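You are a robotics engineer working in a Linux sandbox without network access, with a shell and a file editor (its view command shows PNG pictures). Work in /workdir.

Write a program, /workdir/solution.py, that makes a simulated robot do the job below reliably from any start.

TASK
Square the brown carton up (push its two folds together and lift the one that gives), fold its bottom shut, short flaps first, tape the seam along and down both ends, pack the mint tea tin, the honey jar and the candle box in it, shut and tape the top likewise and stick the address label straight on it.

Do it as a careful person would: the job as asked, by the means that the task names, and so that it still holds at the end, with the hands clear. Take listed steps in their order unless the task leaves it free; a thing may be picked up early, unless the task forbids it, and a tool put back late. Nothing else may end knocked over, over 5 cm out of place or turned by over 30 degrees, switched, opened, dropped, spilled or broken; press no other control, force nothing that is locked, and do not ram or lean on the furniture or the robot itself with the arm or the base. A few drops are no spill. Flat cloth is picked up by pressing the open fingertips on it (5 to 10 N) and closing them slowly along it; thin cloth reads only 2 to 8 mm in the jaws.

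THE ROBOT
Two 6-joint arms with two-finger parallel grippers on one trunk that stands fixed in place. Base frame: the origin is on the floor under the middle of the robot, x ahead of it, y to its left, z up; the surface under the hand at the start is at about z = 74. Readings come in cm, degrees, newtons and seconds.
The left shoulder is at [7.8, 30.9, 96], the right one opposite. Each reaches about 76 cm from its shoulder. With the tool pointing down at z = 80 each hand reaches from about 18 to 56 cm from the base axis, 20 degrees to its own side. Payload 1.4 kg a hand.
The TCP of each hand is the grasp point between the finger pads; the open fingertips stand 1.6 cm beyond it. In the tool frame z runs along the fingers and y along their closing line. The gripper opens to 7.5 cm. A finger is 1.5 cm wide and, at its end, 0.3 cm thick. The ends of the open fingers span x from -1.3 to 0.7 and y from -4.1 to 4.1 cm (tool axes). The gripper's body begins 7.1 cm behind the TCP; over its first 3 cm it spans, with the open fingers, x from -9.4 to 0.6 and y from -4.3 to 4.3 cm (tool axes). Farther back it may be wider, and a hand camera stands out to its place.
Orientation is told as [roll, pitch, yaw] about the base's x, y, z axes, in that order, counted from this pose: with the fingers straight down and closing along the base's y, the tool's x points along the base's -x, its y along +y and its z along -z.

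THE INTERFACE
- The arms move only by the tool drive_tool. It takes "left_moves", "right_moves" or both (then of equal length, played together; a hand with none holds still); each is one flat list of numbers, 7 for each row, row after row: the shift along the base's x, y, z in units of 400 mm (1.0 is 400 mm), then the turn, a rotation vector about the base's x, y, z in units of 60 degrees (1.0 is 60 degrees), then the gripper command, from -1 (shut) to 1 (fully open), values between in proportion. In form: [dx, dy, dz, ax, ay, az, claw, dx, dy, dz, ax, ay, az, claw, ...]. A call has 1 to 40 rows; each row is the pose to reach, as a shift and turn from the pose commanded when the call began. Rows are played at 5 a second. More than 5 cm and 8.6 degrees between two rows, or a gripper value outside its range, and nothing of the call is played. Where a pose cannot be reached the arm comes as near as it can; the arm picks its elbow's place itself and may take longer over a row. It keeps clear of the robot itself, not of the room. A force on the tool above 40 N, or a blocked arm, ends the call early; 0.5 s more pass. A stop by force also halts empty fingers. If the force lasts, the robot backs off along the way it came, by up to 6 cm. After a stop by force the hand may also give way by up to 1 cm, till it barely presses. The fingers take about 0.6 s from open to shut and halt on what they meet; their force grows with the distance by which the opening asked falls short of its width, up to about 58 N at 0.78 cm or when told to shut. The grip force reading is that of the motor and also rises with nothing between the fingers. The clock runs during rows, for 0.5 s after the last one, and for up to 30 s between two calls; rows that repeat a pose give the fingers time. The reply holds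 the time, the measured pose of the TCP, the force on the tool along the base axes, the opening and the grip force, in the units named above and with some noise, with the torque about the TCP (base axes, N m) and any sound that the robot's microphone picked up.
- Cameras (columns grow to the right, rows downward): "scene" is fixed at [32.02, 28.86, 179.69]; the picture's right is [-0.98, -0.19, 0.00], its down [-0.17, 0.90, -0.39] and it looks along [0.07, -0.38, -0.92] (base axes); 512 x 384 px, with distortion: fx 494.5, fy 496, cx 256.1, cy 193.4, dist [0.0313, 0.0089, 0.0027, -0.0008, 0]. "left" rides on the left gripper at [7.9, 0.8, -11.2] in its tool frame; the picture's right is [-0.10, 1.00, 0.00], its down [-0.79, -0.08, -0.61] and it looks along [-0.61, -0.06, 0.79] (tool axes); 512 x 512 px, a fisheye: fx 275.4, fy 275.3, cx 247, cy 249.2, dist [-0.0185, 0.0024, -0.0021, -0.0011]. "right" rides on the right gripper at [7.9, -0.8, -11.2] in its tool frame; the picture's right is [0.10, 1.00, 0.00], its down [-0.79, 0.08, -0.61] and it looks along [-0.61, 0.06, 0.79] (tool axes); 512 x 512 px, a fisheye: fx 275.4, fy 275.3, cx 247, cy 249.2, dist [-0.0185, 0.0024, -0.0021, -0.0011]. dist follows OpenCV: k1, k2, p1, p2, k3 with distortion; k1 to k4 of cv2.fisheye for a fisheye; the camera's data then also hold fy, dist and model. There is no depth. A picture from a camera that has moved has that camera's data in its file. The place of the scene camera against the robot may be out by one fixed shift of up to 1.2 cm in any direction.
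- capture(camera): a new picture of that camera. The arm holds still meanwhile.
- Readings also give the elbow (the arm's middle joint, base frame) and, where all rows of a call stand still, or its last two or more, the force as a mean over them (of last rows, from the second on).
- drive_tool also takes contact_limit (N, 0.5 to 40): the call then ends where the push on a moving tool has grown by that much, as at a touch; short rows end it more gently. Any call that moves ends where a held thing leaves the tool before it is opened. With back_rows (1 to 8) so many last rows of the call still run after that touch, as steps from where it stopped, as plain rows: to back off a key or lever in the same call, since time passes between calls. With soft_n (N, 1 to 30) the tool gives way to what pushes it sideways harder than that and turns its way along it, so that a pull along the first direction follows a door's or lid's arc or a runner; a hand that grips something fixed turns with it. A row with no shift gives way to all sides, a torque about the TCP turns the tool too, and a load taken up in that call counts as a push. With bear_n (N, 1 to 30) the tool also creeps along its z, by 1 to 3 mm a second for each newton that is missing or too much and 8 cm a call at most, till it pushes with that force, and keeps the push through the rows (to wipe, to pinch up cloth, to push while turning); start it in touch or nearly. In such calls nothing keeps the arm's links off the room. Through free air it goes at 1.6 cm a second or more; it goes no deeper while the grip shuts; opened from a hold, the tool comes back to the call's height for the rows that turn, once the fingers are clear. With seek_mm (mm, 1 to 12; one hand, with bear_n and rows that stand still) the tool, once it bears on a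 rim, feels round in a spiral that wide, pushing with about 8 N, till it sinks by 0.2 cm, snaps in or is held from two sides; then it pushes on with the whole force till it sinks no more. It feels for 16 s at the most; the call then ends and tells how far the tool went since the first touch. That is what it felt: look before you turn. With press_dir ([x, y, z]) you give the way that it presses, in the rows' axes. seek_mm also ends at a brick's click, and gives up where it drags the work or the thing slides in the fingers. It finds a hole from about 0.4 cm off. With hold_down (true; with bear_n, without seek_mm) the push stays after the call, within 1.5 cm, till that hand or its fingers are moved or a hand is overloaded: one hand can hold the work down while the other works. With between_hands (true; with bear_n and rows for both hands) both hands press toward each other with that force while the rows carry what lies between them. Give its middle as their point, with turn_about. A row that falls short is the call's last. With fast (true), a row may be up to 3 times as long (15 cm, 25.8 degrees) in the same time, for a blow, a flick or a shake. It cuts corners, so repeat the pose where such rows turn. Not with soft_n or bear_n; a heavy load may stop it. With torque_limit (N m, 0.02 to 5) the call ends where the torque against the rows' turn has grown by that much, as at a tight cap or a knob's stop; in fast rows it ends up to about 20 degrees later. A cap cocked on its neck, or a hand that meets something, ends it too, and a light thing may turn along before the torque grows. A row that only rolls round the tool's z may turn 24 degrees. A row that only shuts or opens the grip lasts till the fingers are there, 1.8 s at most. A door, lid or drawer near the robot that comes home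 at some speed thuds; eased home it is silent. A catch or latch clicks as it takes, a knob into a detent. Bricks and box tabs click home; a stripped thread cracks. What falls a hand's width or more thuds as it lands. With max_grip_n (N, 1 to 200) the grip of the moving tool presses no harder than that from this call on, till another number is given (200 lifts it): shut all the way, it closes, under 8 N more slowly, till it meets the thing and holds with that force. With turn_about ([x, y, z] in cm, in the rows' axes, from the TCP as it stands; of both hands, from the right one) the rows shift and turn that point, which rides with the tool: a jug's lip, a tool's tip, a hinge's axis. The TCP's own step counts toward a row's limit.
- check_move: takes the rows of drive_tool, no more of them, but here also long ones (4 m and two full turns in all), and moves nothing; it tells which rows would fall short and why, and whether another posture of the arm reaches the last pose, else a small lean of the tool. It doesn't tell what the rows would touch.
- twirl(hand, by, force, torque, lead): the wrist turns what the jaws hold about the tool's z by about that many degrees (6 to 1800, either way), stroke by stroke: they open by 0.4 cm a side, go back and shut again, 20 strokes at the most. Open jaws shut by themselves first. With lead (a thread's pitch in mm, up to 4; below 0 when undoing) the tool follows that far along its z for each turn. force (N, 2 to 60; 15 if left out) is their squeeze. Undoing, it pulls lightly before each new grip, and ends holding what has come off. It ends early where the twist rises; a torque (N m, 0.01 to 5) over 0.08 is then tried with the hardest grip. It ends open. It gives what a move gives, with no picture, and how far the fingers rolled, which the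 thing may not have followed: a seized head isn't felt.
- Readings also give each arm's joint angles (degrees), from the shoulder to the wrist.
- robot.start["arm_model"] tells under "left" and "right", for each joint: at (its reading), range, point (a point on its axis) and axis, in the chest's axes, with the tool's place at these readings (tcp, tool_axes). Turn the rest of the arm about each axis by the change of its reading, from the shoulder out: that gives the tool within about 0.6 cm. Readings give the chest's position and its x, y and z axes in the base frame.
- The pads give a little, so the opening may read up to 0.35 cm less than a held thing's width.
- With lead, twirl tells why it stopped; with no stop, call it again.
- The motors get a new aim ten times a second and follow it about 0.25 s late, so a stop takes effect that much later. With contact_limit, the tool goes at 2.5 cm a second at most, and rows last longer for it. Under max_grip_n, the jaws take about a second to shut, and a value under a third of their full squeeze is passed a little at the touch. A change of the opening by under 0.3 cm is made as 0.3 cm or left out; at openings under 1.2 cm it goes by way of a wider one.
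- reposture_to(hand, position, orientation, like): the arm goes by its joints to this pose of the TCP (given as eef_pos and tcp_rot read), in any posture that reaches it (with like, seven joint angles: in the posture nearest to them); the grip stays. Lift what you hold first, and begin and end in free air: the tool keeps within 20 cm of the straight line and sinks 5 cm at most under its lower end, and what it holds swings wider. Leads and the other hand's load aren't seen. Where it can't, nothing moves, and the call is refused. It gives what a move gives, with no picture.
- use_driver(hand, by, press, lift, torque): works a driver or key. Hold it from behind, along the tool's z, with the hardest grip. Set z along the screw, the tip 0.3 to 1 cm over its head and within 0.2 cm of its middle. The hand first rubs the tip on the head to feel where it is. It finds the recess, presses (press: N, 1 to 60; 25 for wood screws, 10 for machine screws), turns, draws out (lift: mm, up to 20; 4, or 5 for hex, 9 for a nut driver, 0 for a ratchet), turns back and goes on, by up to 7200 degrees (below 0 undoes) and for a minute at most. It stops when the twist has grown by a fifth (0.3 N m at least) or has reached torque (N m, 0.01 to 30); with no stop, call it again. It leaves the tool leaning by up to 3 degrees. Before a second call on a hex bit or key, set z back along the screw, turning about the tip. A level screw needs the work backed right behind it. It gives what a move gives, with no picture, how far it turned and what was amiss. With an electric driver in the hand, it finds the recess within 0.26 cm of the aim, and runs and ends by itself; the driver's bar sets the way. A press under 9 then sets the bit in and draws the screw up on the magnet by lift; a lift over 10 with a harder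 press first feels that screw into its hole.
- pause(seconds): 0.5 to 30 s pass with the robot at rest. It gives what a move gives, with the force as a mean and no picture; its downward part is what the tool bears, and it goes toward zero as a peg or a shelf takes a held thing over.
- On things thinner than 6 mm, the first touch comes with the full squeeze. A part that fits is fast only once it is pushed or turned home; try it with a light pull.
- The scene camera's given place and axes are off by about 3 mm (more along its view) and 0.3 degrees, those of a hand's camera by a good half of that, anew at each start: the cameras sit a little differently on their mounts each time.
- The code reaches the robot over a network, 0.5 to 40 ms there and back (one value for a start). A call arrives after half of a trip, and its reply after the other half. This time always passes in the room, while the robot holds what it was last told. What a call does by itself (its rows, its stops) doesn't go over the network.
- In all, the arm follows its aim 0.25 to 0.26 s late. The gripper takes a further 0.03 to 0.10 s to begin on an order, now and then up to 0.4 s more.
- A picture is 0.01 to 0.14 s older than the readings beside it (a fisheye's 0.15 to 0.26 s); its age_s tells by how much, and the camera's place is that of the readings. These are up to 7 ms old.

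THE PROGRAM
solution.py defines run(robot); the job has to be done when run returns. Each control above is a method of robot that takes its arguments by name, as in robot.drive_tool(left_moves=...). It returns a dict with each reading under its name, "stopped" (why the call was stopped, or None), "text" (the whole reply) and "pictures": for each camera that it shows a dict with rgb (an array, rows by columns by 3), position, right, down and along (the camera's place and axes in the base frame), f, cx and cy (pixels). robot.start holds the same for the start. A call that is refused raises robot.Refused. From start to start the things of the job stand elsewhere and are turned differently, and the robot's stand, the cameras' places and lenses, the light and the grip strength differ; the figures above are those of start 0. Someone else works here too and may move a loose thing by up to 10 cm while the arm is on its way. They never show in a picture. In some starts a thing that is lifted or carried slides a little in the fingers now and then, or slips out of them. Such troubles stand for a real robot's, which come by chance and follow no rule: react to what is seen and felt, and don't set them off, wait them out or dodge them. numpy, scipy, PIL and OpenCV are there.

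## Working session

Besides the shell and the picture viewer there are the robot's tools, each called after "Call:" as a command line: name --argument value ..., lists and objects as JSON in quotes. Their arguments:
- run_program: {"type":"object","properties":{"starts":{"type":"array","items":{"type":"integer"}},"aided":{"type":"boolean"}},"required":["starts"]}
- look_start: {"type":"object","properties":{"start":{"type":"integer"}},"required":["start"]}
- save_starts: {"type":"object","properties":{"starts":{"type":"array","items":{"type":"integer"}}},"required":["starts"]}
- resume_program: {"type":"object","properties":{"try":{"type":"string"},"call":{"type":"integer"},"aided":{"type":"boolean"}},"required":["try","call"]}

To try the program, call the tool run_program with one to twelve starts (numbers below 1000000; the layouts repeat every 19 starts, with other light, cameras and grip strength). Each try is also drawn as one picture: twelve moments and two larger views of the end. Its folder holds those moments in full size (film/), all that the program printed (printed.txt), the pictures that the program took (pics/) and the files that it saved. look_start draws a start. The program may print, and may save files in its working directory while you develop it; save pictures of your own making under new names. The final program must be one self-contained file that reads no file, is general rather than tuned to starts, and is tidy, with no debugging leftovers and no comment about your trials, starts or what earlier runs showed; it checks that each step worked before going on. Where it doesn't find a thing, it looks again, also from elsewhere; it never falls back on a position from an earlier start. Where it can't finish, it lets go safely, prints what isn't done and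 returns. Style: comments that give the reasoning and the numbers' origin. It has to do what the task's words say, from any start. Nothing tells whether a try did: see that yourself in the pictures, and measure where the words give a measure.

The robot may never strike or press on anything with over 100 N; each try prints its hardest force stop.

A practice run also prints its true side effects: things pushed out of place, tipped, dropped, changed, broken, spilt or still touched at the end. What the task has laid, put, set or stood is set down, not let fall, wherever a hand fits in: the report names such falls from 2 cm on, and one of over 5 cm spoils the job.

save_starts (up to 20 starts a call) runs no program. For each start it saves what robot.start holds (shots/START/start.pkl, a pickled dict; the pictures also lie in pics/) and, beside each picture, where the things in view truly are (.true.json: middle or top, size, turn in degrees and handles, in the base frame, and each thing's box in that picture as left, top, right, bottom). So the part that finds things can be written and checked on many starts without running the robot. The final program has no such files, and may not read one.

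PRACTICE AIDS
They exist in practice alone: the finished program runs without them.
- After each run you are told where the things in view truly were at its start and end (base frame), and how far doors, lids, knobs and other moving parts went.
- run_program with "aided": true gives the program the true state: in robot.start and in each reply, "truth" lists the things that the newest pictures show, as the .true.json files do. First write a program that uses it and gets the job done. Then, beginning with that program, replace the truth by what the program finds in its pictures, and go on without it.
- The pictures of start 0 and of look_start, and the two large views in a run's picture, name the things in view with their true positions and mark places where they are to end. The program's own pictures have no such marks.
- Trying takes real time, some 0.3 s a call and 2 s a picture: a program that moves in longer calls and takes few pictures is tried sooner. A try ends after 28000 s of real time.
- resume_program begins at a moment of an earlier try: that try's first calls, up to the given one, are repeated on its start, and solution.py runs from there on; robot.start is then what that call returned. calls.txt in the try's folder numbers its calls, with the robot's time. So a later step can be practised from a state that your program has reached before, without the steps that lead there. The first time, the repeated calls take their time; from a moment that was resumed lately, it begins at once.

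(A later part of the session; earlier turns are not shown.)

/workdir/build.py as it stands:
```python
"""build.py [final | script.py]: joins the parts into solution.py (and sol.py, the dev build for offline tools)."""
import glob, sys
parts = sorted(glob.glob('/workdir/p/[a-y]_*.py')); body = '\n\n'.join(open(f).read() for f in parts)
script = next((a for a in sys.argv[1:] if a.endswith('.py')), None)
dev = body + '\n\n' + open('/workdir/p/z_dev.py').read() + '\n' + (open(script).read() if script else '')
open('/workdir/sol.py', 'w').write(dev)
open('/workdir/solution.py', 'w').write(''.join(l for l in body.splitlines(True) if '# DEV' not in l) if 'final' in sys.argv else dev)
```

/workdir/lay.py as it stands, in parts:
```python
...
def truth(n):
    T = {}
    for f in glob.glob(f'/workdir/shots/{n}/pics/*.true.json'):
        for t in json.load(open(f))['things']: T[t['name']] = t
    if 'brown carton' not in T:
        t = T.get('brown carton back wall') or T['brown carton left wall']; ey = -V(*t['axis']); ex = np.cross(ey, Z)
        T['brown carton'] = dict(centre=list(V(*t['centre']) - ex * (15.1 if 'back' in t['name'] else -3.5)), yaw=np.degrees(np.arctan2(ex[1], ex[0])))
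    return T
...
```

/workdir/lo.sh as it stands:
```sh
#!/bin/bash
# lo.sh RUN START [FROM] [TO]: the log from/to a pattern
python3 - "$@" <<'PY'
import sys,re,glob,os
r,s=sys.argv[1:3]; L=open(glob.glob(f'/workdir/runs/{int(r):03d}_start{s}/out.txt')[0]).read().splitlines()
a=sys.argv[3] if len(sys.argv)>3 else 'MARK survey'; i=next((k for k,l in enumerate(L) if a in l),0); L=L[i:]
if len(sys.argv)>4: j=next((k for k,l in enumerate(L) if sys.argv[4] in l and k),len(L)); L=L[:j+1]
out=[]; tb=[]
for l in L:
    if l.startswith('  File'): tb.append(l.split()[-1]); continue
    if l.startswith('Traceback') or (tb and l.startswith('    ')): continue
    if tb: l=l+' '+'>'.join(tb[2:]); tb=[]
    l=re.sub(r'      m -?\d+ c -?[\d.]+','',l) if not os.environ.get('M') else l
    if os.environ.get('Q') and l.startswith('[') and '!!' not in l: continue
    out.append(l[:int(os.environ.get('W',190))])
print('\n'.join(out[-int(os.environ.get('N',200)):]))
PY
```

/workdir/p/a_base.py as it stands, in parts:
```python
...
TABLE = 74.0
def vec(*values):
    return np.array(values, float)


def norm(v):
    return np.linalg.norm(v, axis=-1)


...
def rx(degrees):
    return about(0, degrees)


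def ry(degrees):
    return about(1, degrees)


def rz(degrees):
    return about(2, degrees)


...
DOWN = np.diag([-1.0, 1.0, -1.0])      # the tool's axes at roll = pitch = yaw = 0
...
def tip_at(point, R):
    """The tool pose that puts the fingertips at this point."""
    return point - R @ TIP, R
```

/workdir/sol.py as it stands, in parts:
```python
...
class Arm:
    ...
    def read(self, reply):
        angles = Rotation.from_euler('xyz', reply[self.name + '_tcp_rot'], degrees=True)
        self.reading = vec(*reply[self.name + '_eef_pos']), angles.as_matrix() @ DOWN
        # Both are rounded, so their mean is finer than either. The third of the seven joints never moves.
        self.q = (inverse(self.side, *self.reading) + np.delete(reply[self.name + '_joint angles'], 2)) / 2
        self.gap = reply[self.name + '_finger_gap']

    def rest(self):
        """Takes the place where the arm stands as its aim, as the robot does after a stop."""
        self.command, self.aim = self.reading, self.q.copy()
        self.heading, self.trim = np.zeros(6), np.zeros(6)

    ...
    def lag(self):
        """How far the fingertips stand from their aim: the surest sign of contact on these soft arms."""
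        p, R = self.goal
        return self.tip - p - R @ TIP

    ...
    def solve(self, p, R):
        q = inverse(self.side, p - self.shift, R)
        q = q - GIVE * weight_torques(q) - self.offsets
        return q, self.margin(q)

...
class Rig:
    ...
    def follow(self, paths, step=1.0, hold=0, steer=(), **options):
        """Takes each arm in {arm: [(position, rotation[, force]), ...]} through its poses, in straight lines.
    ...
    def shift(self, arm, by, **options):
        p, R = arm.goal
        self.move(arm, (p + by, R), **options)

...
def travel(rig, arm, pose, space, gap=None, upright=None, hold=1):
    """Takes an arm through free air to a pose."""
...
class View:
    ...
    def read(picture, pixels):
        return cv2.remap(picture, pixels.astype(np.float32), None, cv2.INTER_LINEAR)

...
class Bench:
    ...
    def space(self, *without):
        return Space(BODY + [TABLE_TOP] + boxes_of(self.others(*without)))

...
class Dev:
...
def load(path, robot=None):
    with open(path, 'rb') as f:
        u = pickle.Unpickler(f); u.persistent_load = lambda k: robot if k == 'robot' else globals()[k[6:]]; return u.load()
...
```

Call:
run_program --starts '[0,5,12,18,4,7]' --aided true

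```text
start 0: the program ran to its end; ended at 244 s after 147 calls; force stops 0; side effects: parcel is still touched; parcel right is still touched; picture: runs/085_start0/film.png
truly, at the start (base frame, cm): brown carton middle [40.9, -18.6, 74.2], turned -93.0 degrees; mint tea tin middle [34.6, 16.5, 78.0], turned -92.0 degrees; brown carton inside top [36.7, -18.4, 81.8], turned -93.0 degrees; honey jar middle [34.4, 9.1, 77.8], turned -92.0 degrees; candle box middle [34.1, 1.7, 77.1], turned -2.0 degrees; address label middle [53.9, 17.1, 81.5], turned -107.0 degrees; brown carton back bottom flap middle [31.4, -33.1, 75.1], turned to 0.0 degrees (shut 90.0, open 0.0); brown carton front bottom flap middle [32.3, -18.1, 74.2], turned to 0.0 degrees (shut 90.0, open 0.0); brown carton left bottom flap middle [32.9, -14.7, 74.8], turned to 0.0 degrees (shut 90.0, open 0.0); brown carton back wall middle [40.0, -33.6, 75.1], turned to 178.0 degrees (shut 90.0, open 0.0); brown carton left wall middle [41.1, -15.1, 74.8], turned to 2.0 degrees (shut 90.0, open 0.0); brown carton back top flap middle [48.7, -34.1, 75.1], turned to 0.0 degrees (shut 90.0, open 0.0); brown carton front top flap middle [49.5, -19.1, 74.2], turned to 0.0 degrees (shut 90.0, open 0.0); brown carton left top flap middle [49.3, -15.6, 74.8], turned to 0.0 degrees (shut 90.0, open 0.0); red tape gun middle [44.3, -52.2, 76.9], turned -7.0 degrees; gift tray middle [34.4, 9.1, 74.7], turned -92.0 degrees
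truly, at the end (base frame, cm): brown carton middle [40.7, -22.4, 74.9], turned -91.0 degrees; mint tea tin middle [34.6, 16.5, 78.0], turned -92.0 degrees; brown carton inside top [36.5, -21.9, 82.5], turned -91.0 degrees; honey jar middle [34.4, 9.1, 77.8], turned -92.0 degrees; candle box middle [34.1, 1.7, 77.1], turned -2.0 degrees; address label middle [53.9, 17.1, 81.5], turned -107.0 degrees; brown carton right wall middle [40.5, -40.9, 76.3], turned to 2.0 degrees (shut 90.0, open 0.0); brown carton left wall middle [40.8, -18.9, 75.3], turned to 2.0 degrees (shut 90.0, open 0.0); brown carton right bottom flap middle [32.3, -40.8, 76.3], turned to -0.0 degrees (shut 90.0, open 0.0); brown carton left bottom flap middle [32.5, -18.8, 75.3], turned to 0.0 degrees (shut 90.0, open 0.0); brown carton back wall middle [40.6, -37.3, 76.7], turned to 178.0 degrees (shut 90.0, open 0.0); brown carton left top flap middle [49.0, -19.0, 75.3], turned to 0.0 degrees (shut 90.0, open 0.0); brown carton back bottom flap middle [31.9, -37.2, 76.7], turned to 0.0 degrees (shut 90.0, open 0.0); brown carton front bottom flap middle [32.1, -22.3, 74.9], turned to 0.2 degrees (shut 90.0, open 0.0); brown carton back top flap middle [49.2, -37.4, 76.7], turned to 0.0 degrees (shut 90.0, open 0.0); brown carton front top flap middle [49.4, -22.5, 74.9], turned to 0.3 degrees (shut 90.0, open 0.0)
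truly, parts that move: brown carton back bottom flap turns from 90 (shut) to 0 (open) degrees: 0 at the start, 0 to 0 on the way, 0 at the end; brown carton front bottom flap turns from 90 (shut) to 0 (open) degrees: 0 at the start, 0 to 0.2 on the way, 0.2 at the end; brown carton left bottom flap turns from 90 (shut) to 0 (open) degrees: 0 at the start, 0 to 0 on the way, 0 at the end; brown carton back wall turns from 90 (shut) to 0 (open) degrees: 178 at the start, 177.9 to 178 on the way, 178 at the end; brown carton left wall turns from 90 (shut) to 0 (open) degrees: 2 at the start, 2 to 2.1 on the way, 2 at the end; brown carton back top flap turns from 90 (shut) to 0 (open) degrees: 0 at the start, 0 to 0 on the way, 0 at the end; brown carton front top flap turns from 90 (shut) to 0 (open) degrees: 0 at the start, 0 to 0.3 on the way, 0.3 at the end; brown carton left top flap turns from 90 (shut) to 0 (open) degrees: 0 at the start, 0 to 0 on the way, 0 at the end
EXC
wall 303 cpu 20

start 5: the program ran to its end; ended at 426 s after 221 calls; force stops 0; side effects: none; picture: runs/085_start5/film.png
truly, at the start (base frame, cm): brown carton middle [43.8, -11.3, 74.2], turned -76.0 degrees; mint tea tin middle [36.4, 19.0, 78.0], turned 79.0 degrees; brown carton inside top [39.8, -12.3, 81.8], turned -76.0 degrees; honey jar middle [37.8, 26.3, 77.8], turned 79.0 degrees; candle box middle [39.2, 33.6, 77.1], turned 169.0 degrees; address label middle [54.4, 15.8, 81.5], turned -74.0 degrees; brown carton left bottom flap middle [35.0, -9.9, 74.8], turned to 0.0 degrees (shut 90.0, open 0.0); brown carton front bottom flap middle [35.5, -13.4, 74.2], turned to 0.0 degrees (shut 90.0, open 0.0); brown carton left wall middle [43.0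, -7.9, 74.8], turned to 2.0 degrees (shut 90.0, open 0.0); brown carton left top flap middle [51.0, -6.0, 74.8], turned to 0.0 degrees (shut 90.0, open 0.0); brown carton back bottom flap middle [39.0, -27.9, 75.1], turned to 0.0 degrees (shut 90.0, open 0.0); brown carton front top flap middle [52.2, -9.3, 74.2], turned to 0.0 degrees (shut 90.0, open 0.0); brown carton back wall middle [47.4, -25.9, 75.1], turned to 178.0 degrees (shut 90.0, open 0.0); gift tray middle [37.8, 26.3, 74.7], turned 79.0 degrees; brown carton back top flap middle [55.8, -23.8, 75.1], turned to 0.0 degrees (shut 90.0, open 0.0); label feeder middle [56.9, 16.5, 77.7], turned -74.0 degrees
truly, at the end (base frame, cm): brown carton middle [31.5, -22.4, 86.4], turned -63.0 degrees; mint tea tin middle [36.4, 19.0, 78.0], turned 79.0 degrees; brown carton inside top [38.4, -18.9, 90.6], turned -63.0 degrees; honey jar middle [37.8, 26.3, 77.8], turned 79.0 degrees; candle box middle [39.2, 33.6, 77.1], turned 169.0 degrees; address label middle [54.4, 15.8, 81.5], turned -74.0 degrees; brown carton front bottom flap middle [33.7, -21.3, 94.2], turned to 39.1 degrees (shut 90.0, open 0.0); brown carton left bottom flap middle [35.1, -12.6, 90.3], turned to 97.6 degrees (shut 90.0, open 0.0); brown carton back bottom flap middle [43.1, -17.3, 93.8], turned to 46.7 degrees (shut 90.0, open 0.0); brown carton left wall middle [33.5, -9.2, 86.4], turned to 87.4 degrees (shut 90.0, open 0.0); brown carton right bottom flap middle [42.0, -25.7, 90.3], turned to 98.4 degrees (shut 90.0, open 0.0); brown carton right wall middle [43.6, -29.2, 86.4], turned to 87.4 degrees (shut 90.0, open 0.0); brown carton back wall middle [45.5, -16.0, 86.4], turned to 92.6 degrees (shut 90.0, open 0.0); brown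 carton front top flap middle [31.5, -22.4, 77.8], turned to -0.9 degrees (shut 90.0, open 0.0); brown carton left top flap middle [33.5, -9.1, 78.2], turned to -1.3 degrees (shut 90.0, open 0.0); brown carton right top flap middle [43.6, -29.2, 78.2], turned to -1.1 degrees (shut 90.0, open 0.0)
truly, parts that move: brown carton left bottom flap turns from 90 (shut) to 0 (open) degrees: 0 at the start, -6.2 to 161.6 on the way, 97.6 at the end; brown carton front bottom flap turns from 90 (shut) to 0 (open) degrees: 0 at the start, -30.6 to 68.8 on the way, 39.1 at the end; brown carton left wall turns from 90 (shut) to 0 (open) degrees: 2 at the start, 2 to 131.5 on the way, 87.4 at the end; brown carton left top flap turns from 90 (shut) to 0 (open) degrees: 0 at the start, -1.3 to 0.4 on the way, -1.3 at the end; brown carton back bottom flap turns from 90 (shut) to 0 (open) degrees: 0 at the start, -29.3 to 80.9 on the way, 46.7 at the end; brown carton front top flap turns from 90 (shut) to 0 (open) degrees: 0 at the start, -4 to 2.8 on the way, -0.9 at the end; brown carton back wall turns from 90 (shut) to 0 (open) degrees: 178 at the start, 48.5 to 178 on the way, 92.6 at the end; brown carton back top flap turns from 90 (shut) to 0 (open) degrees: 0 at the start, -2 to 14 on the way, 1.8 at the end
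wall 580 cpu 32

start 12: the program ran to its end; ended at 466 s after 247 calls; force stops 0; side effects: none; picture: runs/085_start12/film.png
truly, at the start (base frame, cm): brown carton middle [35.8, -4.8, 74.2], turned -92.0 degrees; mint tea tin middle [32.3, 28.3, 78.0], turned -75.0 degrees; brown carton inside top [31.6, -4.6, 81.8], turned -92.0 degrees; honey jar middle [34.3, 21.2, 77.8], turned -75.0 degrees; candle box middle [36.2, 14.1, 77.1], turned 15.0 degrees; address label middle [49.5, 25.7, 81.5], turned -84.0 degrees; gift tray middle [34.3, 21.2, 74.7], turned -75.0 degrees; brown carton front bottom flap middle [27.1, -4.4, 74.2], turned to 0.0 degrees (shut 90.0, open 0.0); brown carton left bottom flap middle [27.7, -1.0, 74.8], turned to 0.0 degrees (shut 90.0, open 0.0); brown carton back bottom flap middle [26.6, -19.4, 75.1], turned to 0.0 degrees (shut 90.0, open 0.0); brown carton left wall middle [35.9, -1.3, 74.8], turned to 2.0 degrees (shut 90.0, open 0.0); label feeder middle [52.1, 26.0, 77.7], turned -84.0 degrees; brown carton back wall middle [35.2, -19.8, 75.1], turned to 178.0 degrees (shut 90.0, open 0.0); brown carton left top flap middle [44.1, -1.6, 74.8], turned to 0.0 degrees (shut 90.0, open 0.0); brown carton front top flap middle [44.4, -5.1, 74.2], turned to 0.0 degrees (shut 90.0, open 0.0); brown carton back top flap middle [43.8, -20.1, 75.1], turned to 0.0 degrees (shut 90.0, open 0.0)
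truly, at the end (base frame, cm): brown carton middle [31.9, -22.9, 86.4], turned -56.0 degrees; mint tea tin middle [32.3, 28.3, 78.0], turned -75.0 degrees; brown carton inside top [38.3, -18.7, 90.6], turned -56.0 degrees; honey jar middle [34.3, 21.2, 77.8], turned -75.0 degrees; candle box middle [36.2, 14.1, 77.1], turned 15.0 degrees; address label middle [49.5, 25.7, 81.5], turned -84.0 degrees; brown carton front bottom flap middle [34.3, -21.3, 93.7], turned to 49.5 degrees (shut 90.0, open 0.0); brown carton left bottom flap middle [34.3, -12.8, 90.4], turned to 95.7 degrees (shut 90.0, open 0.0); brown carton right bottom flap middle [42.7, -25.0, 90.5], turned to 95.3 degrees (shut 90.0, open 0.0); brown carton back bottom flap middle [42.5, -16.5, 93.6], turned to 51.6 degrees (shut 90.0, open 0.0); brown carton left wall middle [32.3, -9.6, 86.4], turned to 87.7 degrees (shut 90.0, open 0.0); brown carton right wall middle [44.7, -28.2, 86.4], turned to 87.7 degrees (shut 90.0, open 0.0); brown carton back wall middle [45.0, -14.9, 86.4], turned to 92.3 degrees (shut 90.0, open 0.0); brown carton front top flap middle [32.0, -22.9, 77.8], turned to 0.6 degrees (shut 90.0, open 0.0); brown carton left top flap middle [32.2, -9.5, 78.2], turned to -1.3 degrees (shut 90.0, open 0.0); brown carton right top flap middle [44.6, -28.2, 78.2], turned to 0.9 degrees (shut 90.0, open 0.0)
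truly, parts that move: brown carton front bottom flap turns from 90 (shut) to 0 (open) degrees: 0 at the start, -29.1 to 88.3 on the way, 49.5 at the end; brown carton left bottom flap turns from 90 (shut) to 0 (open) degrees: 0 at the start, 0 to 158.8 on the way, 95.7 at the end; brown carton back bottom flap turns from 90 (shut) to 0 (open) degrees: 0 at the start, -29 to 90.5 on the way, 51.6 at the end; brown carton left wall turns from 90 (shut) to 0 (open) degrees: 2 at the start, 2 to 135 on the way, 87.7 at the end; brown carton back wall turns from 90 (shut) to 0 (open) degrees: 178 at the start, 45 to 178 on the way, 92.3 at the end; brown carton left top flap turns from 90 (shut) to 0 (open) degrees: 0 at the start, -1.7 to 1.7 on the way, -1.3 at the end; brown carton front top flap turns from 90 (shut) to 0 (open) degrees: 0 at the start, -8.2 to 2.7 on the way, 0.6 at the end; brown carton back top flap turns from 90 (shut) to 0 (open) degrees: 0 at the start, -0.7 to 13.9 on the way, 1.9 at the end
wall 625 cpu 35

start 18: the program ran to its end; ended at 274 s after 148 calls; force stops 0; side effects: none; picture: runs/085_start18/film.png
truly, at the start (base frame, cm): brown carton middle [40.7, -8.1, 74.2], turned -85.0 degrees; mint tea tin middle [31.5, 24.4, 78.0], turned -90.0 degrees; brown carton inside top [36.5, -8.5, 81.8], turned -85.0 degrees; honey jar middle [31.5, 17.0, 77.8], turned -90.0 degrees; candle box middle [31.5, 9.6, 77.1], turned 0.0 degrees; address label middle [49.4, 17.0, 81.5], turned -90.0 degrees; brown carton front bottom flap middle [32.1, -8.8, 74.2], turned to 0.0 degrees (shut 90.0, open 0.0); brown carton left bottom flap middle [32.2, -5.3, 74.8], turned to 0.0 degrees (shut 90.0, open 0.0); brown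 carton left wall middle [40.4, -4.6, 74.8], turned to 2.0 degrees (shut 90.0, open 0.0); brown carton back bottom flap middle [33.3, -23.8, 75.1], turned to 0.0 degrees (shut 90.0, open 0.0); brown carton back wall middle [41.9, -23.1, 75.1], turned to 178.0 degrees (shut 90.0, open 0.0); brown carton left top flap middle [48.7, -4.0, 74.8], turned to 0.0 degrees (shut 90.0, open 0.0); brown carton front top flap middle [49.3, -7.4, 74.2], turned to 0.0 degrees (shut 90.0, open 0.0); brown carton back top flap middle [50.5, -22.4, 75.1], turned to 0.0 degrees (shut 90.0, open 0.0); gift tray middle [31.5, 17.0, 74.7], turned -90.0 degrees; leaflet middle [69.0, -15.0, 87.3], turned -90.0 degrees
truly, at the end (base frame, cm): mint tea tin middle [31.5, 24.4, 78.0], turned -90.0 degrees; brown carton inside top [37.1, -15.7, 81.8], turned -86.0 degrees; honey jar middle [31.5, 17.0, 77.8], turned -90.0 degrees; candle box middle [31.5, 9.6, 77.1], turned 0.0 degrees; address label middle [49.4, 17.0, 81.5], turned -90.0 degrees; brown carton back bottom flap middle [33.7, -30.9, 75.1], turned to 0.0 degrees (shut 90.0, open 0.0); brown carton front bottom flap middle [32.7, -16.0, 74.2], turned to 0.0 degrees (shut 90.0, open 0.0); brown carton back wall middle [42.3, -30.4, 75.1], turned to 178.0 degrees (shut 90.0, open 0.0); brown carton left bottom flap middle [32.9, -12.4, 74.8], turned to 0.0 degrees (shut 90.0, open 0.0); brown carton left wall middle [41.1, -11.9, 74.8], turned to 2.0 degrees (shut 90.0, open 0.0); brown carton back top flap middle [50.9, -29.8, 75.1], turned to 0.0 degrees (shut 90.0, open 0.0); brown carton front top flap middle [49.9, -14.9, 74.2], turned to 0.0 degrees (shut 90.0, open 0.0); brown carton left top flap middle [49.3, -11.4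, 74.8], turned to 0.0 degrees (shut 90.0, open 0.0); red tape gun middle [39.7, -58.5, 76.9], turned 16.0 degrees; gift tray middle [31.5, 17.0, 74.7], turned -90.0 degrees
truly, parts that move: brown carton front bottom flap turns from 90 (shut) to 0 (open) degrees: 0 at the start, 0 to 0 on the way, 0 at the end; brown carton left bottom flap turns from 90 (shut) to 0 (open) degrees: 0 at the start, 0 to 0 on the way, 0 at the end; brown carton left wall turns from 90 (shut) to 0 (open) degrees: 2 at the start, 2 to 2 on the way, 2 at the end; brown carton back bottom flap turns from 90 (shut) to 0 (open) degrees: 0 at the start, 0 to 0 on the way, 0 at the end; brown carton back wall turns from 90 (shut) to 0 (open) degrees: 178 at the start, 178 to 178 on the way, 178 at the end; brown carton left top flap turns from 90 (shut) to 0 (open) degrees: 0 at the start, 0 to 0 on the way, 0 at the end; brown carton front top flap turns from 90 (shut) to 0 (open) degrees: 0 at the start, 0 to 0 on the way, 0 at the end; brown carton back top flap turns from 90 (shut) to 0 (open) degrees: 0 at the start, 0 to 0 on the way, 0 at the end
EXC
wall 314 cpu 22

start 4: the program ran to its end; ended at 244 s after 146 calls; force stops 0; side effects: parcel is still touched; parcel left is still touched; parcel right is still touched; picture: runs/085_start4/film.png
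truly, at the start (base frame, cm): brown carton middle [39.3, -21.0, 74.2], turned -99.0 degrees; mint tea tin middle [34.9, 15.4, 78.0], turned -81.0 degrees; brown carton inside top [35.1, -20.4, 81.8], turned -99.0 degrees; honey jar middle [36.0, 8.1, 77.8], turned -81.0 degrees; candle box middle [37.1, 0.8, 77.1], turned 9.0 degrees; address label middle [54.2, 9.6, 81.5], turned -85.0 degrees; brown carton left bottom flap middle [31.7, -16.2, 74.8], turned to 0.0 degrees (shut 90.0, open 0.0); brown carton front bottom flap middle [30.7, -19.6, 74.2], turned to 0.0 degrees (shut 90.0, open 0.0); brown carton left wall middle [39.8, -17.6, 74.8], turned to 2.0 degrees (shut 90.0, open 0.0); brown carton back bottom flap middle [28.4, -34.4, 75.1], turned to 0.0 degrees (shut 90.0, open 0.0); brown carton back wall middle [36.9, -35.8, 75.1], turned to 178.0 degrees (shut 90.0, open 0.0); brown carton left top flap middle [48.0, -18.9, 74.8], turned to 0.0 degrees (shut 90.0, open 0.0); brown carton front top flap middle [47.8, -22.4, 74.2], turned to 0.0 degrees (shut 90.0, open 0.0); brown carton back top flap middle [45.4, -37.2, 75.1], turned to 0.0 degrees (shut 90.0, open 0.0); gift tray middle [36.0, 8.1, 74.7], turned -81.0 degrees
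truly, at the end (base frame, cm): brown carton middle [38.9, -24.2, 74.9], turned -90.0 degrees; mint tea tin middle [34.9, 15.4, 78.0], turned -81.0 degrees; brown carton inside top [34.7, -23.7, 82.5], turned -90.0 degrees; honey jar middle [36.0, 8.1, 77.8], turned -81.0 degrees; candle box middle [37.1, 0.8, 77.1], turned 9.0 degrees; address label middle [54.2, 9.6, 81.5], turned -85.0 degrees; brown carton right wall middle [38.9, -42.7, 76.3], turned to 2.0 degrees (shut 90.0, open 0.0); brown carton left wall middle [38.9, -20.7, 75.3], turned to 2.0 degrees (shut 90.0, open 0.0); brown carton left bottom flap middle [30.6, -20.7, 75.3], turned to -0.0 degrees (shut 90.0, open 0.0); brown carton right bottom flap middle [30.7, -42.7, 76.3], turned to 0.0 degrees (shut 90.0, open 0.0); brown carton back wall middle [38.9, -39.1, 76.7], turned to 178.0 degrees (shut 90.0, open 0.0); brown carton left top flap middle [47.1, -20.6, 75.3], turned to -0.1 degrees (shut 90.0, open 0.0); brown carton back bottom flap middle [30.3, -39.1, 76.7], turned to 0.0 degrees (shut 90.0, open 0.0); brown carton front bottom flap middle [30.2, -24.2, 74.9], turned to 0.4 degrees (shut 90.0, open 0.0); red tape gun middle [41.1, -65.8, 76.9], turned 24.0 degrees; brown carton back top flap middle [47.5, -39.1, 76.7], turned to 0.0 degrees (shut 90.0, open 0.0)
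truly, parts that move: brown carton left bottom flap turns from 90 (shut) to 0 (open) degrees: 0 at the start, 0 to 0 on the way, -0 at the end; brown carton front bottom flap turns from 90 (shut) to 0 (open) degrees: 0 at the start, 0 to 0.4 on the way, 0.4 at the end; brown carton left wall turns from 90 (shut) to 0 (open) degrees: 2 at the start, 2 to 2 on the way, 2 at the end; brown carton back bottom flap turns from 90 (shut) to 0 (open) degrees: 0 at the start, 0 to 0 on the way, 0 at the end; brown carton back wall turns from 90 (shut) to 0 (open) degrees: 178 at the start, 178 to 178 on the way, 178 at the end; brown carton left top flap turns from 90 (shut) to 0 (open) degrees: 0 at the start, -0.1 to 0 on the way, -0.1 at the end; brown carton front top flap turns from 90 (shut) to 0 (open) degrees: 0 at the start, 0 to 0.5 on the way, 0.5 at the end; brown carton back top flap turns from 90 (shut) to 0 (open) degrees: 0 at the start, 0 to 0 on the way, 0 at the end
EXC
wall 310 cpu 20

start 7: the program ran to its end; ended at 216 s after 126 calls; force stops 0; side effects: parcel is still touched; parcel left is still touched; parcel right is still touched; picture: runs/085_start7/film.png
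truly, at the start (base frame, cm): brown carton middle [29.7, -19.0, 74.2], turned -93.0 degrees; mint tea tin middle [31.7, 10.4, 78.0], turned 114.0 degrees; brown carton inside top [25.5, -18.7, 81.8], turned -93.0 degrees; honey jar middle [28.8, 17.1, 77.8], turned 114.0 degrees; candle box middle [25.8, 23.9, 77.1], turned -156.0 degrees; address label middle [44.7, 3.8, 81.5], turned -92.0 degrees; gift tray middle [28.8, 17.1, 74.7], turned 114.0 degrees; brown carton left wall middle [29.9, -15.5, 74.8], turned to 2.0 degrees (shut 90.0, open 0.0); brown carton left bottom flap middle [21.7, -15.0, 74.8], turned to 0.0 degrees (shut 90.0, open 0.0); brown carton left top flap middle [38.2, -15.9, 74.8], turned to 0.0 degrees (shut 90.0, open 0.0); label feeder middle [47.2, 3.7, 77.7], turned -92.0 degrees; brown carton front bottom flap middle [21.1, -18.5, 74.2], turned to 0.0 degrees (shut 90.0, open 0.0); brown carton front top flap middle [38.4, -19.5, 74.2], turned to 0.0 degrees (shut 90.0, open 0.0); brown carton back wall middle [28.9, -33.9, 75.1], turned to 178.0 degrees (shut 90.0, open 0.0); brown carton back bottom flap middle [20.3, -33.4, 75.1], turned to 0.0 degrees (shut 90.0, open 0.0); brown carton back top flap middle [37.5, -34.4, 75.1], turned to 0.0 degrees (shut 90.0, open 0.0)
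truly, at the end (base frame, cm): brown carton middle [37.7, -24.6, 75.2], turned -85.0 degrees; mint tea tin middle [31.7, 10.4, 78.0], turned 114.0 degrees; brown carton inside top [33.6, -24.4, 82.9], turned -85.0 degrees; honey jar middle [28.8, 17.1, 77.8], turned 114.0 degrees; candle box middle [25.8, 23.9, 77.1], turned -156.0 degrees; address label middle [44.7, 3.8, 81.5], turned -92.0 degrees; brown carton right wall middle [39.2, -43.0, 76.8], turned to 2.0 degrees (shut 90.0, open 0.0); brown carton left wall middle [37.4, -21.0, 75.6], turned to 2.0 degrees (shut 90.0, open 0.0); brown carton left bottom flap middle [29.2, -21.7, 75.7], turned to 0.0 degrees (shut 90.0, open 0.0); brown carton right bottom flap middle [31.0, -43.6, 76.9], turned to -0.0 degrees (shut 90.0, open 0.0); brown carton back wall middle [38.9, -39.4, 77.2], turned to 178.0 degrees (shut 90.0, open 0.0); brown carton left top flap middle [45.6, -20.3, 75.5], turned to -0.0 degrees (shut 90.0, open 0.0); brown carton back bottom flap middle [30.3, -40.1, 77.3], turned to 0.0 degrees (shut 90.0, open 0.0); brown carton front bottom flap middle [29.1, -25.3, 75.3], turned to 0.1 degrees (shut 90.0, open 0.0); red tape gun middle [41.1, -66.3, 76.9], turned 20.0 degrees; brown carton back top flap middle [47.5, -38.7, 77.0], turned to 0.0 degrees (shut 90.0, open 0.0)
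truly, parts that move: brown carton left wall turns from 90 (shut) to 0 (open) degrees: 2 at the start, 2 to 2 on the way, 2 at the end; brown carton left bottom flap turns from 90 (shut) to 0 (open) degrees: 0 at the start, 0 to 0 on the way, 0 at the end; brown carton left top flap turns from 90 (shut) to 0 (open) degrees: 0 at the start, 0 to 0 on the way, -0 at the end; brown carton front bottom flap turns from 90 (shut) to 0 (open) degrees: 0 at the start, 0 to 0.1 on the way, 0.1 at the end; brown carton front top flap turns from 90 (shut) to 0 (open) degrees: 0 at the start, 0 to 0.4 on the way, 0.4 at the end; brown carton back wall turns from 90 (shut) to 0 (open) degrees: 178 at the start, 178 to 178 on the way, 178 at the end; brown carton back bottom flap turns from 90 (shut) to 0 (open) degrees: 0 at the start, 0 to 0 on the way, 0 at the end; brown carton back top flap turns from 90 (shut) to 0 (open) degrees: 0 at the start, 0 to 0 on the way, 0 at the end
EXC
wall 257 cpu 18
```

```bash
cd /workdir; for s in 0 18 7; do ./lo.sh 85 $s "MARK aside" | grep -v tips | cut -c1-150 | head -17; ./lo.sh 85 $s | tail -1; done; for s in 5 12; do ./lo.sh 85 $s "MARK aside" "MARK open"| grep -v tips | cut -c1-150 | tail -14; done
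```

```text
MARK aside call 97 cpu 14 clock None
[98] r 40.1 -45.6 80.3 e -0.1 0.3 -0.3 F -0 0 2 | th=2 40.9 -18.6 74.2 y-93 t0
[99] l 42.2 -5.7 80.1 e -0.2 -0.2 -0.3 F -5 3 1 | th=2 40.9 -18.6 74.2 y-93 t0
  LOOK carton 41.1 -25.5 -92.9 skew 4 moved -0.0 0.0 0.2 score 0.60 err -0.1 0.2 0.2 0.1
[103] r 40.1 -44.6 74.4 e -0.1 0.0 -0.1 F 6 -3 -2 | l 42.0 -6.6 74.2 e -0.5 0.8 0.2 F -7 7 5 | th=2 40.9 -18.6 74.2 y-93 t0
[104] r 40.1 -44.6 74.3 e 0.1 1.3 -0.1 F 0 -4 1 | l 42.0 -6.6 74.1 e -0.2 0.2 0.3 F -4 10 7 | th=2 41.0 -17.7 74.2 y-93 t0
  slack 1.1
[105] r 41.2 -49.4 74.2 e -0.1 1.6 0.0 F -6 1 1 | l 40.7 -11.3 74.1 e 1.0 0.6 0.4 F -3 12 8 | th=2 41.2 -22.1 74.2 y-92 t0
[106] r 41.2 -49.4 74.2 e -0.0 2.0 0.1 F -3 -15 2 | l 40.7 -11.3 74.1 e 1.0 0.0 0.6 F -6 26 6 | th=2 41.2 -22.2 74.2 y-91 t0
[107] l 40.7 -11.3 74.1 e 0.8 -0.5 0.7 F -4 33 7 | r 41.2 -49.4 76.1 e 0.4 1.9 0.7 F 2 -24 0 | th=2 41.2 -22.5 74.9 y-91 t4
[108] r 41.2 -48.9 76.0 e -0.1 1.6 0.4 F 1 -26 -1 | l 40.7 -11.3 74.1 e 0.8 -0.3 0.6 F 2 23 7 | th=2 41.0 -22.4 74.8 y-91 t3
[109] r 41.1 -44.9 83.1 e 0.6 -1.8 0.2 F 4 -11 0 | l 40.7 -11.3 74.1 e 0.8 0.2 0.3 F 0 6 6 | th=2 41.2 -22.1 76.9 y-90 t14
  slack -1.9
[110] r 41.2 -48.3 78.0 e -0.3 0.8 0.5 F -1 -12 2 | l 40.7 -11.3 74.1 e 0.8 -0.1 0.4 F 0 18 8 | th=2 41.0 -22.4 75.4 y-92 t6
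[111] l 40.7 -11.3 74.1 e 0.8 0.2 0.3 F -0 7 5 | r 41.2 -49.4 74.6 e -0.4 1.2 -0.1 F -5 0 1 | th=2 40.9 -22.5 74.3 y-92 t0
[112] l 40.7 -9.8 75.6 e -0.1 -0.0 -0.2 F 4 -4 -3 | r 41.2 -51.9 74.2 e 0.1 -0.1 -0.2 F -7 5 1 | th=2 41.0 -22.6 74.2 y-91 t0
[113] l 43.1 -15.8 91.6 e 0.2 -0.1 0.1 F 2 -0 -2 | th=2 41.0 -22.6 74.2 y-91 t0
<run_path>.Stopped: stopped in row 6 (left hand): the arm was blocked (hand on something outside); the commanded pose is now the measured one dev_steps><lambda>>open_carton>push_open>follow>
MARK aside call 96 cpu 14 clock None
[97] r 42.2 -35.2 80.3 e -0.0 0.2 -0.1 F -5 0 -0 | th=2
[98] l 39.6 4.7 80.1 e -0.4 -0.1 -0.1 F -0 0 2 | th=2
  LOOK carton 41.6 -15.7 -84.9 skew 2 moved 0.7 -0.5 1.4 score 0.49 err 0.8 -0.3 -0.1 0.1
[102] r 43.2 -34.7 74.4 e 0.0 -0.2 0.1 F 4 -2 -1 | l 39.9 3.2 74.2 e -0.0 0.0 0.1 F -3 4 1 | th=2 40.7 -8.1 74.2 y-85 t0
[103] r 43.2 -34.7 74.3 e 0.0 0.8 0.1 F -0 -4 1 | l 39.9 3.2 74.1 e 0.1 -0.5 0.2 F -5 8 3 | th=2 40.8 -8.3 74.2 y-86 t0
  slack 1.2
[104] r 41.9 -41.3 74.3 e -0.6 3.0 0.4 F -6 3 2 | l 39.5 -3.3 74.1 e 0.2 -2.4 1.1 F -4 4 3 | th=2 41.2 -12.8 74.2 y-87 t0
[105] r 41.9 -41.3 74.3 e -1.7 8.7 2.4 F -2 0 2 | l 39.5 -3.3 74.1 e 0.2 -9.4 5.8 F -4 4 1 | th=2 41.2 -12.8 74.2 y-87 t0
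[106] l 39.5 -3.3 74.1 e -0.0 -11.9 8.3 F -2 2 0 | r 41.9 -41.3 76.1 e -2.4 11.4 3.6 F 4 -2 -2 | th=2 41.2 -12.8 74.2 y-87 t0
[107] r 41.9 -40.8 76.0 e -2.9 12.2 3.8 F 5 -3 -2 | l 39.5 -3.3 74.1 e -0.0 -9.3 7.8 F -0 -0 2 | th=2 41.2 -12.8 74.2 y-87 t0
[108] r 41.6 -36.8 83.1 e -1.1 3.1 0.5 F 3 -2 -2 | l 39.5 -3.3 74.1 e 0.2 -2.5 1.5 F 1 -1 2 | th=2 41.2 -12.8 74.2 y-87 t0
  slack 5.7
[109] r 40.8 -22.9 87.3 e -0.1 1.0 -0.2 F 1 -1 2 | l 39.5 -3.3 74.1 e 0.2 -1.5 0.9 F -3 1 4 | th=2 41.2 -12.8 74.2 y-87 t0
[111] r 41.6 -36.0 83.9 e 0.1 0.1 -0.1 F -5 2 1 | l 39.5 -3.3 74.1 e 0.3 -1.2 0.8 F 0 -2 3 | th=2 41.3 -12.7 74.2 y-87 t0
[112] l 39.4 -1.8 75.6 e -0.3 -0.3 0.1 F 4 -3 -3 | r 41.7 -38.5 83.9 e 0.2 0.1 -0.0 F -5 2 0 | th=2 41.2 -12.5 74.2 y-87 t0
[113] l 42.3 -3.5 97.3 e 0.1 -0.0 0.2 F -0 0 -2 | th=2 41.2 -12.5 74.2 y-87 t0
<run_path>.Stopped: right hand out of reach, approached as far as the arm can: row 14 (row 14: the arm would meet the robot's body; short by 1.2 cm and 7.0 degrees) dev_steps><lambda>>stand_
MARK aside call 95 cpu 14 clock None
[96] r 27.2 -46.4 80.3 e -0.2 0.1 0.2 F 3 -2 -2 | th=2 29.7 -19.0 74.2 y-93 t0
[97] l 29.3 -6.4 80.1 e -0.2 -0.2 -0.0 F -2 3 1 | th=2 29.7 -19.0 74.2 y-93 t0
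  LOOK carton 28.4 -26.4 -93.5 skew 4 moved 0.1 -0.1 -0.5 score 0.55 err -0.1 0.3 0.2 -0.5
[101] r 27.2 -45.4 74.4 e -0.1 -0.1 -0.0 F 4 -2 -2 | l 29.5 -7.5 74.2 e 0.1 -0.0 -0.1 F -3 5 1 | th=2 29.7 -19.0 74.2 y-93 t0
[102] r 27.2 -45.4 74.3 e -0.1 0.4 -0.0 F -1 -5 -0 | l 29.5 -7.5 74.1 e 0.1 -1.0 -0.1 F -3 9 3 | th=2 29.7 -19.0 74.2 y-93 t0
  slack 1.3
[103] r 39.5 -51.7 74.2 e -0.6 1.6 -0.0 F -4 1 1 | l 35.4 -13.9 74.1 e -0.6 0.2 -0.1 F -5 8 4 | th=2 36.8 -24.3 74.2 y-83 t0
[104] r 39.5 -51.7 74.2 e -0.7 2.0 -0.1 F 3 -16 3 | l 35.4 -13.9 74.1 e -0.3 -0.2 0.1 F -6 22 4 | th=2 36.9 -24.4 74.2 y-83 t0
[105] l 35.4 -13.9 74.1 e -0.1 -0.6 0.2 F -7 26 4 | r 39.5 -51.7 76.0 e -0.7 2.0 0.3 F 4 -21 -1 | th=2 37.1 -24.6 74.9 y-83 t3
[106] r 39.5 -51.3 76.0 e 0.2 1.5 0.2 F -3 -21 2 | l 35.4 -13.9 74.1 e 0.2 -0.8 0.4 F 3 17 -1 | th=2 37.9 -24.8 74.8 y-84 t3
[107] r 39.0 -47.3 83.1 e 0.7 -1.9 0.2 F 2 -11 0 | l 35.4 -13.9 74.1 e 0.1 -0.3 0.1 F 4 1 -0 | th=2 37.9 -24.5 76.9 y-84 t14
  slack -1.6
[108] r 39.4 -50.7 78.0 e -0.9 0.7 0.5 F -1 -11 2 | l 35.4 -13.9 74.1 e 0.2 -0.4 0.2 F -6 18 5 | th=2 37.5 -24.7 75.5 y-86 t7
[109] l 35.4 -13.9 74.1 e 0.1 -0.2 -0.0 F -5 8 4 | r 39.5 -51.7 74.6 e -0.9 1.1 -0.4 F 2 -4 1 | th=2 37.5 -24.8 74.2 y-85 t0
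[110] l 35.2 -12.5 75.6 e 0.1 -0.1 -0.2 F 3 -4 -4 | r 39.8 -54.2 74.2 e 0.1 0.1 -0.1 F -4 4 1 | th=2 37.5 -24.8 74.2 y-85 t0
[111] l 40.1 -18.1 91.0 e 0.1 0.0 0.3 F -5 2 0 | th=2 37.5 -24.8 74.2 y-85 t0
<run_path>.Stopped: stopped in row 4 (left hand): the arm was blocked (hand on something outside); the commanded pose is now the measured one dev_steps><lambda>>open_carton>push_open>go>foll
  slack 1.3
[123] r 47.0 -38.7 74.2 e -0.3 1.0 -0.2 F -6 -2 1 | l 39.3 -1.4 74.1 e 0.6 -0.2 0.2 F 6 3 -0 | th=2 42.0 -12.7 74.2 y-79 t0
[124] r 47.0 -38.7 74.2 e -0.4 1.6 -0.1 F -2 -19 -0 | l 39.3 -1.4 74.1 e 0.6 -0.7 0.4 F -0 20 1 | th=2 42.0 -12.8 74.2 y-78 t0
[125] l 39.3 -1.4 74.1 e 0.6 -0.9 0.5 F -0 25 0 | r 47.0 -38.7 76.0 e -0.5 1.7 0.6 F 6 -25 -2 | th=2 41.9 -12.8 74.9 y-79 t4
[126] r 46.9 -38.3 76.0 e -0.8 1.6 0.9 F 8 -27 2 | l 39.3 -1.5 74.1 e 0.5 -0.6 0.3 F -5 24 6 | th=13 41.8 -12.7 74.2 y-79 t0
[127] r 46.1 -34.3 83.1 e -0.3 0.2 0.6 F 7 -7 2 | l 39.3 -1.5 74.1 e 0.4 -0.0 -0.2 F -1 5 2 | th=42 41.9 -12.7 74.2 y-79 t0
  slack 0.2
[128] r 43.3 -20.6 87.3 e -0.1 0.2 -0.0 F -0 -2 3 | l 39.3 -1.5 74.1 e 0.4 0.1 -0.2 F -1 2 1 | th=104 41.9 -12.7 74.3 y-78 t1
[130] r 45.9 -33.5 83.9 e 0.0 0.1 -0.0 F -8 2 -1 | l 39.3 -1.5 74.1 e 0.2 0.2 -0.2 F 0 -0 2 | th=53 41.8 -12.7 74.2 y-78 t0
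[131] l 39.0 0.0 75.6 e 0.1 -0.0 0.0 F 3 -3 -3 | r 46.4 -36.0 83.9 e 0.3 -0.1 -0.0 F -6 3 -1 | th=53 41.8 -12.7 74.2 y-78 t0
[132] l 42.5 -0.9 96.4 e 0.1 0.0 0.5 F 1 -1 -2 | th=53 41.8 -12.7 74.2 y-78 t0
[134] r 38.8 -21.5 100.9 e -0.1 0.1 0.1 F 4 -0 3 | th=53
  LOOK carton 42.9 -16.3 -78.0 skew 54 moved 0.6 0.0 0.3 score 0.58 err -0.1 0.0 -0.0 -0.0
MARK open call 136 cpu 20 clock None
  slack 1.2
[146] r 39.1 -39.1 74.3 e -0.1 1.0 -0.1 F -6 -2 1 | l 38.8 -1.1 74.1 e 0.2 -0.3 0.1 F -4 8 5 | th=2 38.9 -12.6 74.2 y-90 t0
[147] r 39.1 -39.1 74.3 e -0.1 1.5 -0.1 F -1 -21 0 | l 38.8 -1.1 74.1 e -0.2 -0.8 0.4 F -1 26 5 | th=2 38.8 -12.7 74.2 y-90 t0
[148] l 38.8 -1.1 74.1 e -0.3 -1.0 0.4 F -4 34 4 | r 39.1 -39.1 76.1 e -0.2 1.7 0.6 F 1 -28 -1 | th=2 38.8 -12.7 74.9 y-90 t4
[149] r 39.1 -38.7 76.0 e -0.6 1.6 0.8 F 0 -30 1 | l 38.8 -1.1 74.1 e -0.2 -0.8 0.3 F 1 28 7 | th=12 38.7 -12.7 74.2 y-91 t0
[150] r 39.1 -34.6 83.1 e -0.5 0.2 0.6 F 4 -8 1 | l 38.8 -1.1 74.1 e 0.1 -0.2 -0.1 F 0 5 3 | th=42 38.7 -12.7 74.2 y-90 t0
  slack 0.1
[151] r 39.0 -20.6 87.3 e 0.1 0.0 0.1 F -5 -3 2 | l 38.8 -1.1 74.1 e 0.1 -0.0 -0.2 F 2 0 2 | lt=2 th=104 38.7 -12.8 74.3 y-89 t1
[153] r 39.1 -33.8 83.9 e -0.1 0.0 -0.1 F -0 0 2 | l 38.8 -1.1 74.1 e 0.3 0.1 -0.2 F 0 0 2 | th=52 38.8 -12.7 74.2 y-88 t0
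[154] l 38.8 0.4 75.6 e 0.1 -0.1 -0.1 F 4 -3 -2 | r 39.1 -36.3 83.9 e 0.2 -0.0 -0.1 F -5 2 -1 | th=52 38.8 -12.7 74.2 y-88 t0
[155] l 41.6 -1.9 97.5 e -0.0 0.1 0.7 F -2 0 -3 | th=52 38.8 -12.7 74.2 y-88 t0
[157] r 35.7 -20.1 100.8 e 0.0 0.2 -0.1 F 5 1 2 | th=52
  LOOK carton 39.0 -16.7 -88.4 skew 53 moved 0.0 -0.5 1.1 score 0.56 err -0.2 0.1 0.0 -0.4
MARK open call 159 cpu 22 clock None
```

```bash
cd /workdir; grep -n "^TIP" p/a_base.py; for s in 0 18 7 4 5 12; do ./lo.sh 85 $s "MARK aside" | grep "tips left" | sed -n 2p; done; cat > x1.py <<'EOF'
def dev_main(robot):
    bench, n, Dev.truth = load('/workdir/runs/085_start0/state_aside.pkl', robot); Dev.n = n; rig = bench.rig; L, Rr = rig.arms
    for a in rig.arms: a.read(robot.start); a.rest()
    S = {}
    def where():
        t = Dev.truth['brown carton']; S['yaw'] = t['yaw']; U = S['U'] = rz(t['yaw']) @ X; c = vec(*t['centre'][:2], TABLE) + bench.gauge[:3]
        S[L], S[Rr] = c - U * 11.2, c + U * 26.4
    def pose(arm, k, up=0., out=0., F=0., down=0.):
        lean, along, turn, gap, z = k; U = S['U']
        Rs = [rz(S['yaw'] + turn) @ rx(along) @ ry(-lean * arm.side) @ rz(90 + f) @ DOWN for f in (0, 180)]
        pt = S[arm] + Z * (z + up) - U * arm.side * out
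        def at(R):
            if gap == 0: return tip_at(pt - U * arm.side * 0.25, R)
            return tip_at(pt + R[:, 1] * np.sign(R[:, 1] @ U) * arm.side * gap / 2, R)
        R = max(Rs, key=lambda R: arm.solve(*at(R))[1])
        return *at(R), U * arm.side * F - Z * down
    def th():
        T = Dev.fresh; return T['left wall']['now'] if 'left wall' in T else 180 - T['back wall']['now']
    def trial(kl, kr, first=False):
        where(); L.grip, Rr.grip = kl[3], kr[3]
        if min(L.solve(*pose(L, kl)[:2])[1], Rr.solve(*pose(Rr, kr)[:2])[1]) < 1: print('>> unreachable', kl, kr); return
        if first:
            for a, k in ((L, kl), (Rr, kr)): travel(rig, a, pose(a, k, 3, 1)[:2], bench.space(), a.grip)
        rig.follow({L: [pose(L, kl, 2, 1), pose(L, kl, 0.3, 1), pose(L, kl, 0, 1, down=2)], Rr: [pose(Rr, kr, 2, 1), pose(Rr, kr, 0.3, 1), pose(Rr, kr, 0, 1)]})
        rig.follow({L: [pose(L, kl, F=F, down=3) for F in (0, 2, 4, 6, 8)], Rr: [pose(Rr, kr, F=F) for F in (0, 2, 4, 6, 8)]}, step=0.3)
        slack = norm(S[L] - S[Rr]) - (L.lag - Rr.lag) @ S['U'] * -1 - norm(S[L] - S[Rr]); slack = (L.lag - Rr.lag) @ S['U']
        out = f'>> L {kl} R {kr} slack {slack:.1f} z {L.lag[2]:.1f} {Rr.lag[2]:.1f}:'
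        if slack < 2.6:
            rig.follow({L: [pose(L, kl, F=F, down=3) for F in (11, 14, 17, 20, 22, 22, 22)], Rr: [pose(Rr, kr, u, F=F) for u, F in zip((0, 0, 0.2, 0.6, 1, 1.4, 1.6), (11, 14, 17, 20, 22, 22, 22))]})
            out += f' {th():.1f} ({norm(vec(*Dev.reply["left_force"])):.0f} {norm(vec(*Dev.reply["right_force"])):.0f})'
            rig.follow({L: [pose(L, kl, F=F, down=3) for F in (25, 28)], Rr: [pose(Rr, kr, 1.6, F=F) for F in (25, 28)]})
            out += f' {th():.1f} ({norm(vec(*Dev.reply["left_force"])):.0f} {norm(vec(*Dev.reply["right_force"])):.0f})'
            rig.follow({L: [pose(L, kl, F=F, down=3) for F in (22, 16, 10, 4)], Rr: [pose(Rr, kr, u, F=F) for u, F in ((1, 22), (0.3, 16), (0, 10), (0, 4))]})
        rig.follow({L: [pose(L, kl, 0.2, 0.3), pose(L, kl, 2, 1)], Rr: [pose(Rr, kr, 0.2, 0.3), pose(Rr, kr, 2, 1)]})
        print(out, f'rest {th():.1f}')
    R0 = (12, 0, 0, 0, 0.25); first = True
    L0 = (36, 0, 0, 0, 0.1)
    todo = [((lean, along, turn, 0, 0.1), R0) for lean, along, turn in ((28, 0, 0), (36, 0, 0), (44, 0, 0), (20, 0, 0), (36, 15, 0), (36, -15, 0), (36, 0, 15), (36, 0, -15), (28, 0, 15), (28, 0, -15))]
    todo += [(L0, (lean, 0, 0, 7.5, z)) for lean, z in ((15, 0.6), (15, 0.8), (15, 1.0))] + [(L0, (lean, 0, 0, 0, z)) for lean, z in ((0, 0.25), (22, 0.25), (30, 0.3), (30, 0.6))]
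    todo += [((lean, 0, 0, 7.5, z), R0) for lean, z in ((20, 0.1), (30, 0.15), (40, 0.2))]
    for kl, kr in todo:
        try: trial(kl, kr, first); first = False
        except Trouble as e:
            print('>> !!', kl, kr, e)
            for a in rig.arms: rig.shift(a, 3 * Z - S['U'] * a.side)
EOF
python3 build.py x1.py
```

```text
159:TIP = vec(-0.3, 0, 1.6)                # the middle of the fingers' ends, in the tool frame
  tips left cost 3 [[0.05, -0.47, -0.88], [0.01, -0.63, -0.78]]
  tips left cost 6 [[0.27, -0.16, -0.95], [0.11, -0.62, -0.77]]
  tips left cost 11 [[-0.01, -0.17, -0.98], [0.2, -0.61, -0.77]]
  tips left cost 4 [[0.36, -0.34, -0.87], [0.15, -0.63, -0.77]]
  tips left cost 2 [[0.19, -0.44, -0.88], [0.13, -0.62, -0.78]]
  tips left cost 24 [[-0.09, -0.07, -0.99], [0.0, -0.63, -0.78]]
```

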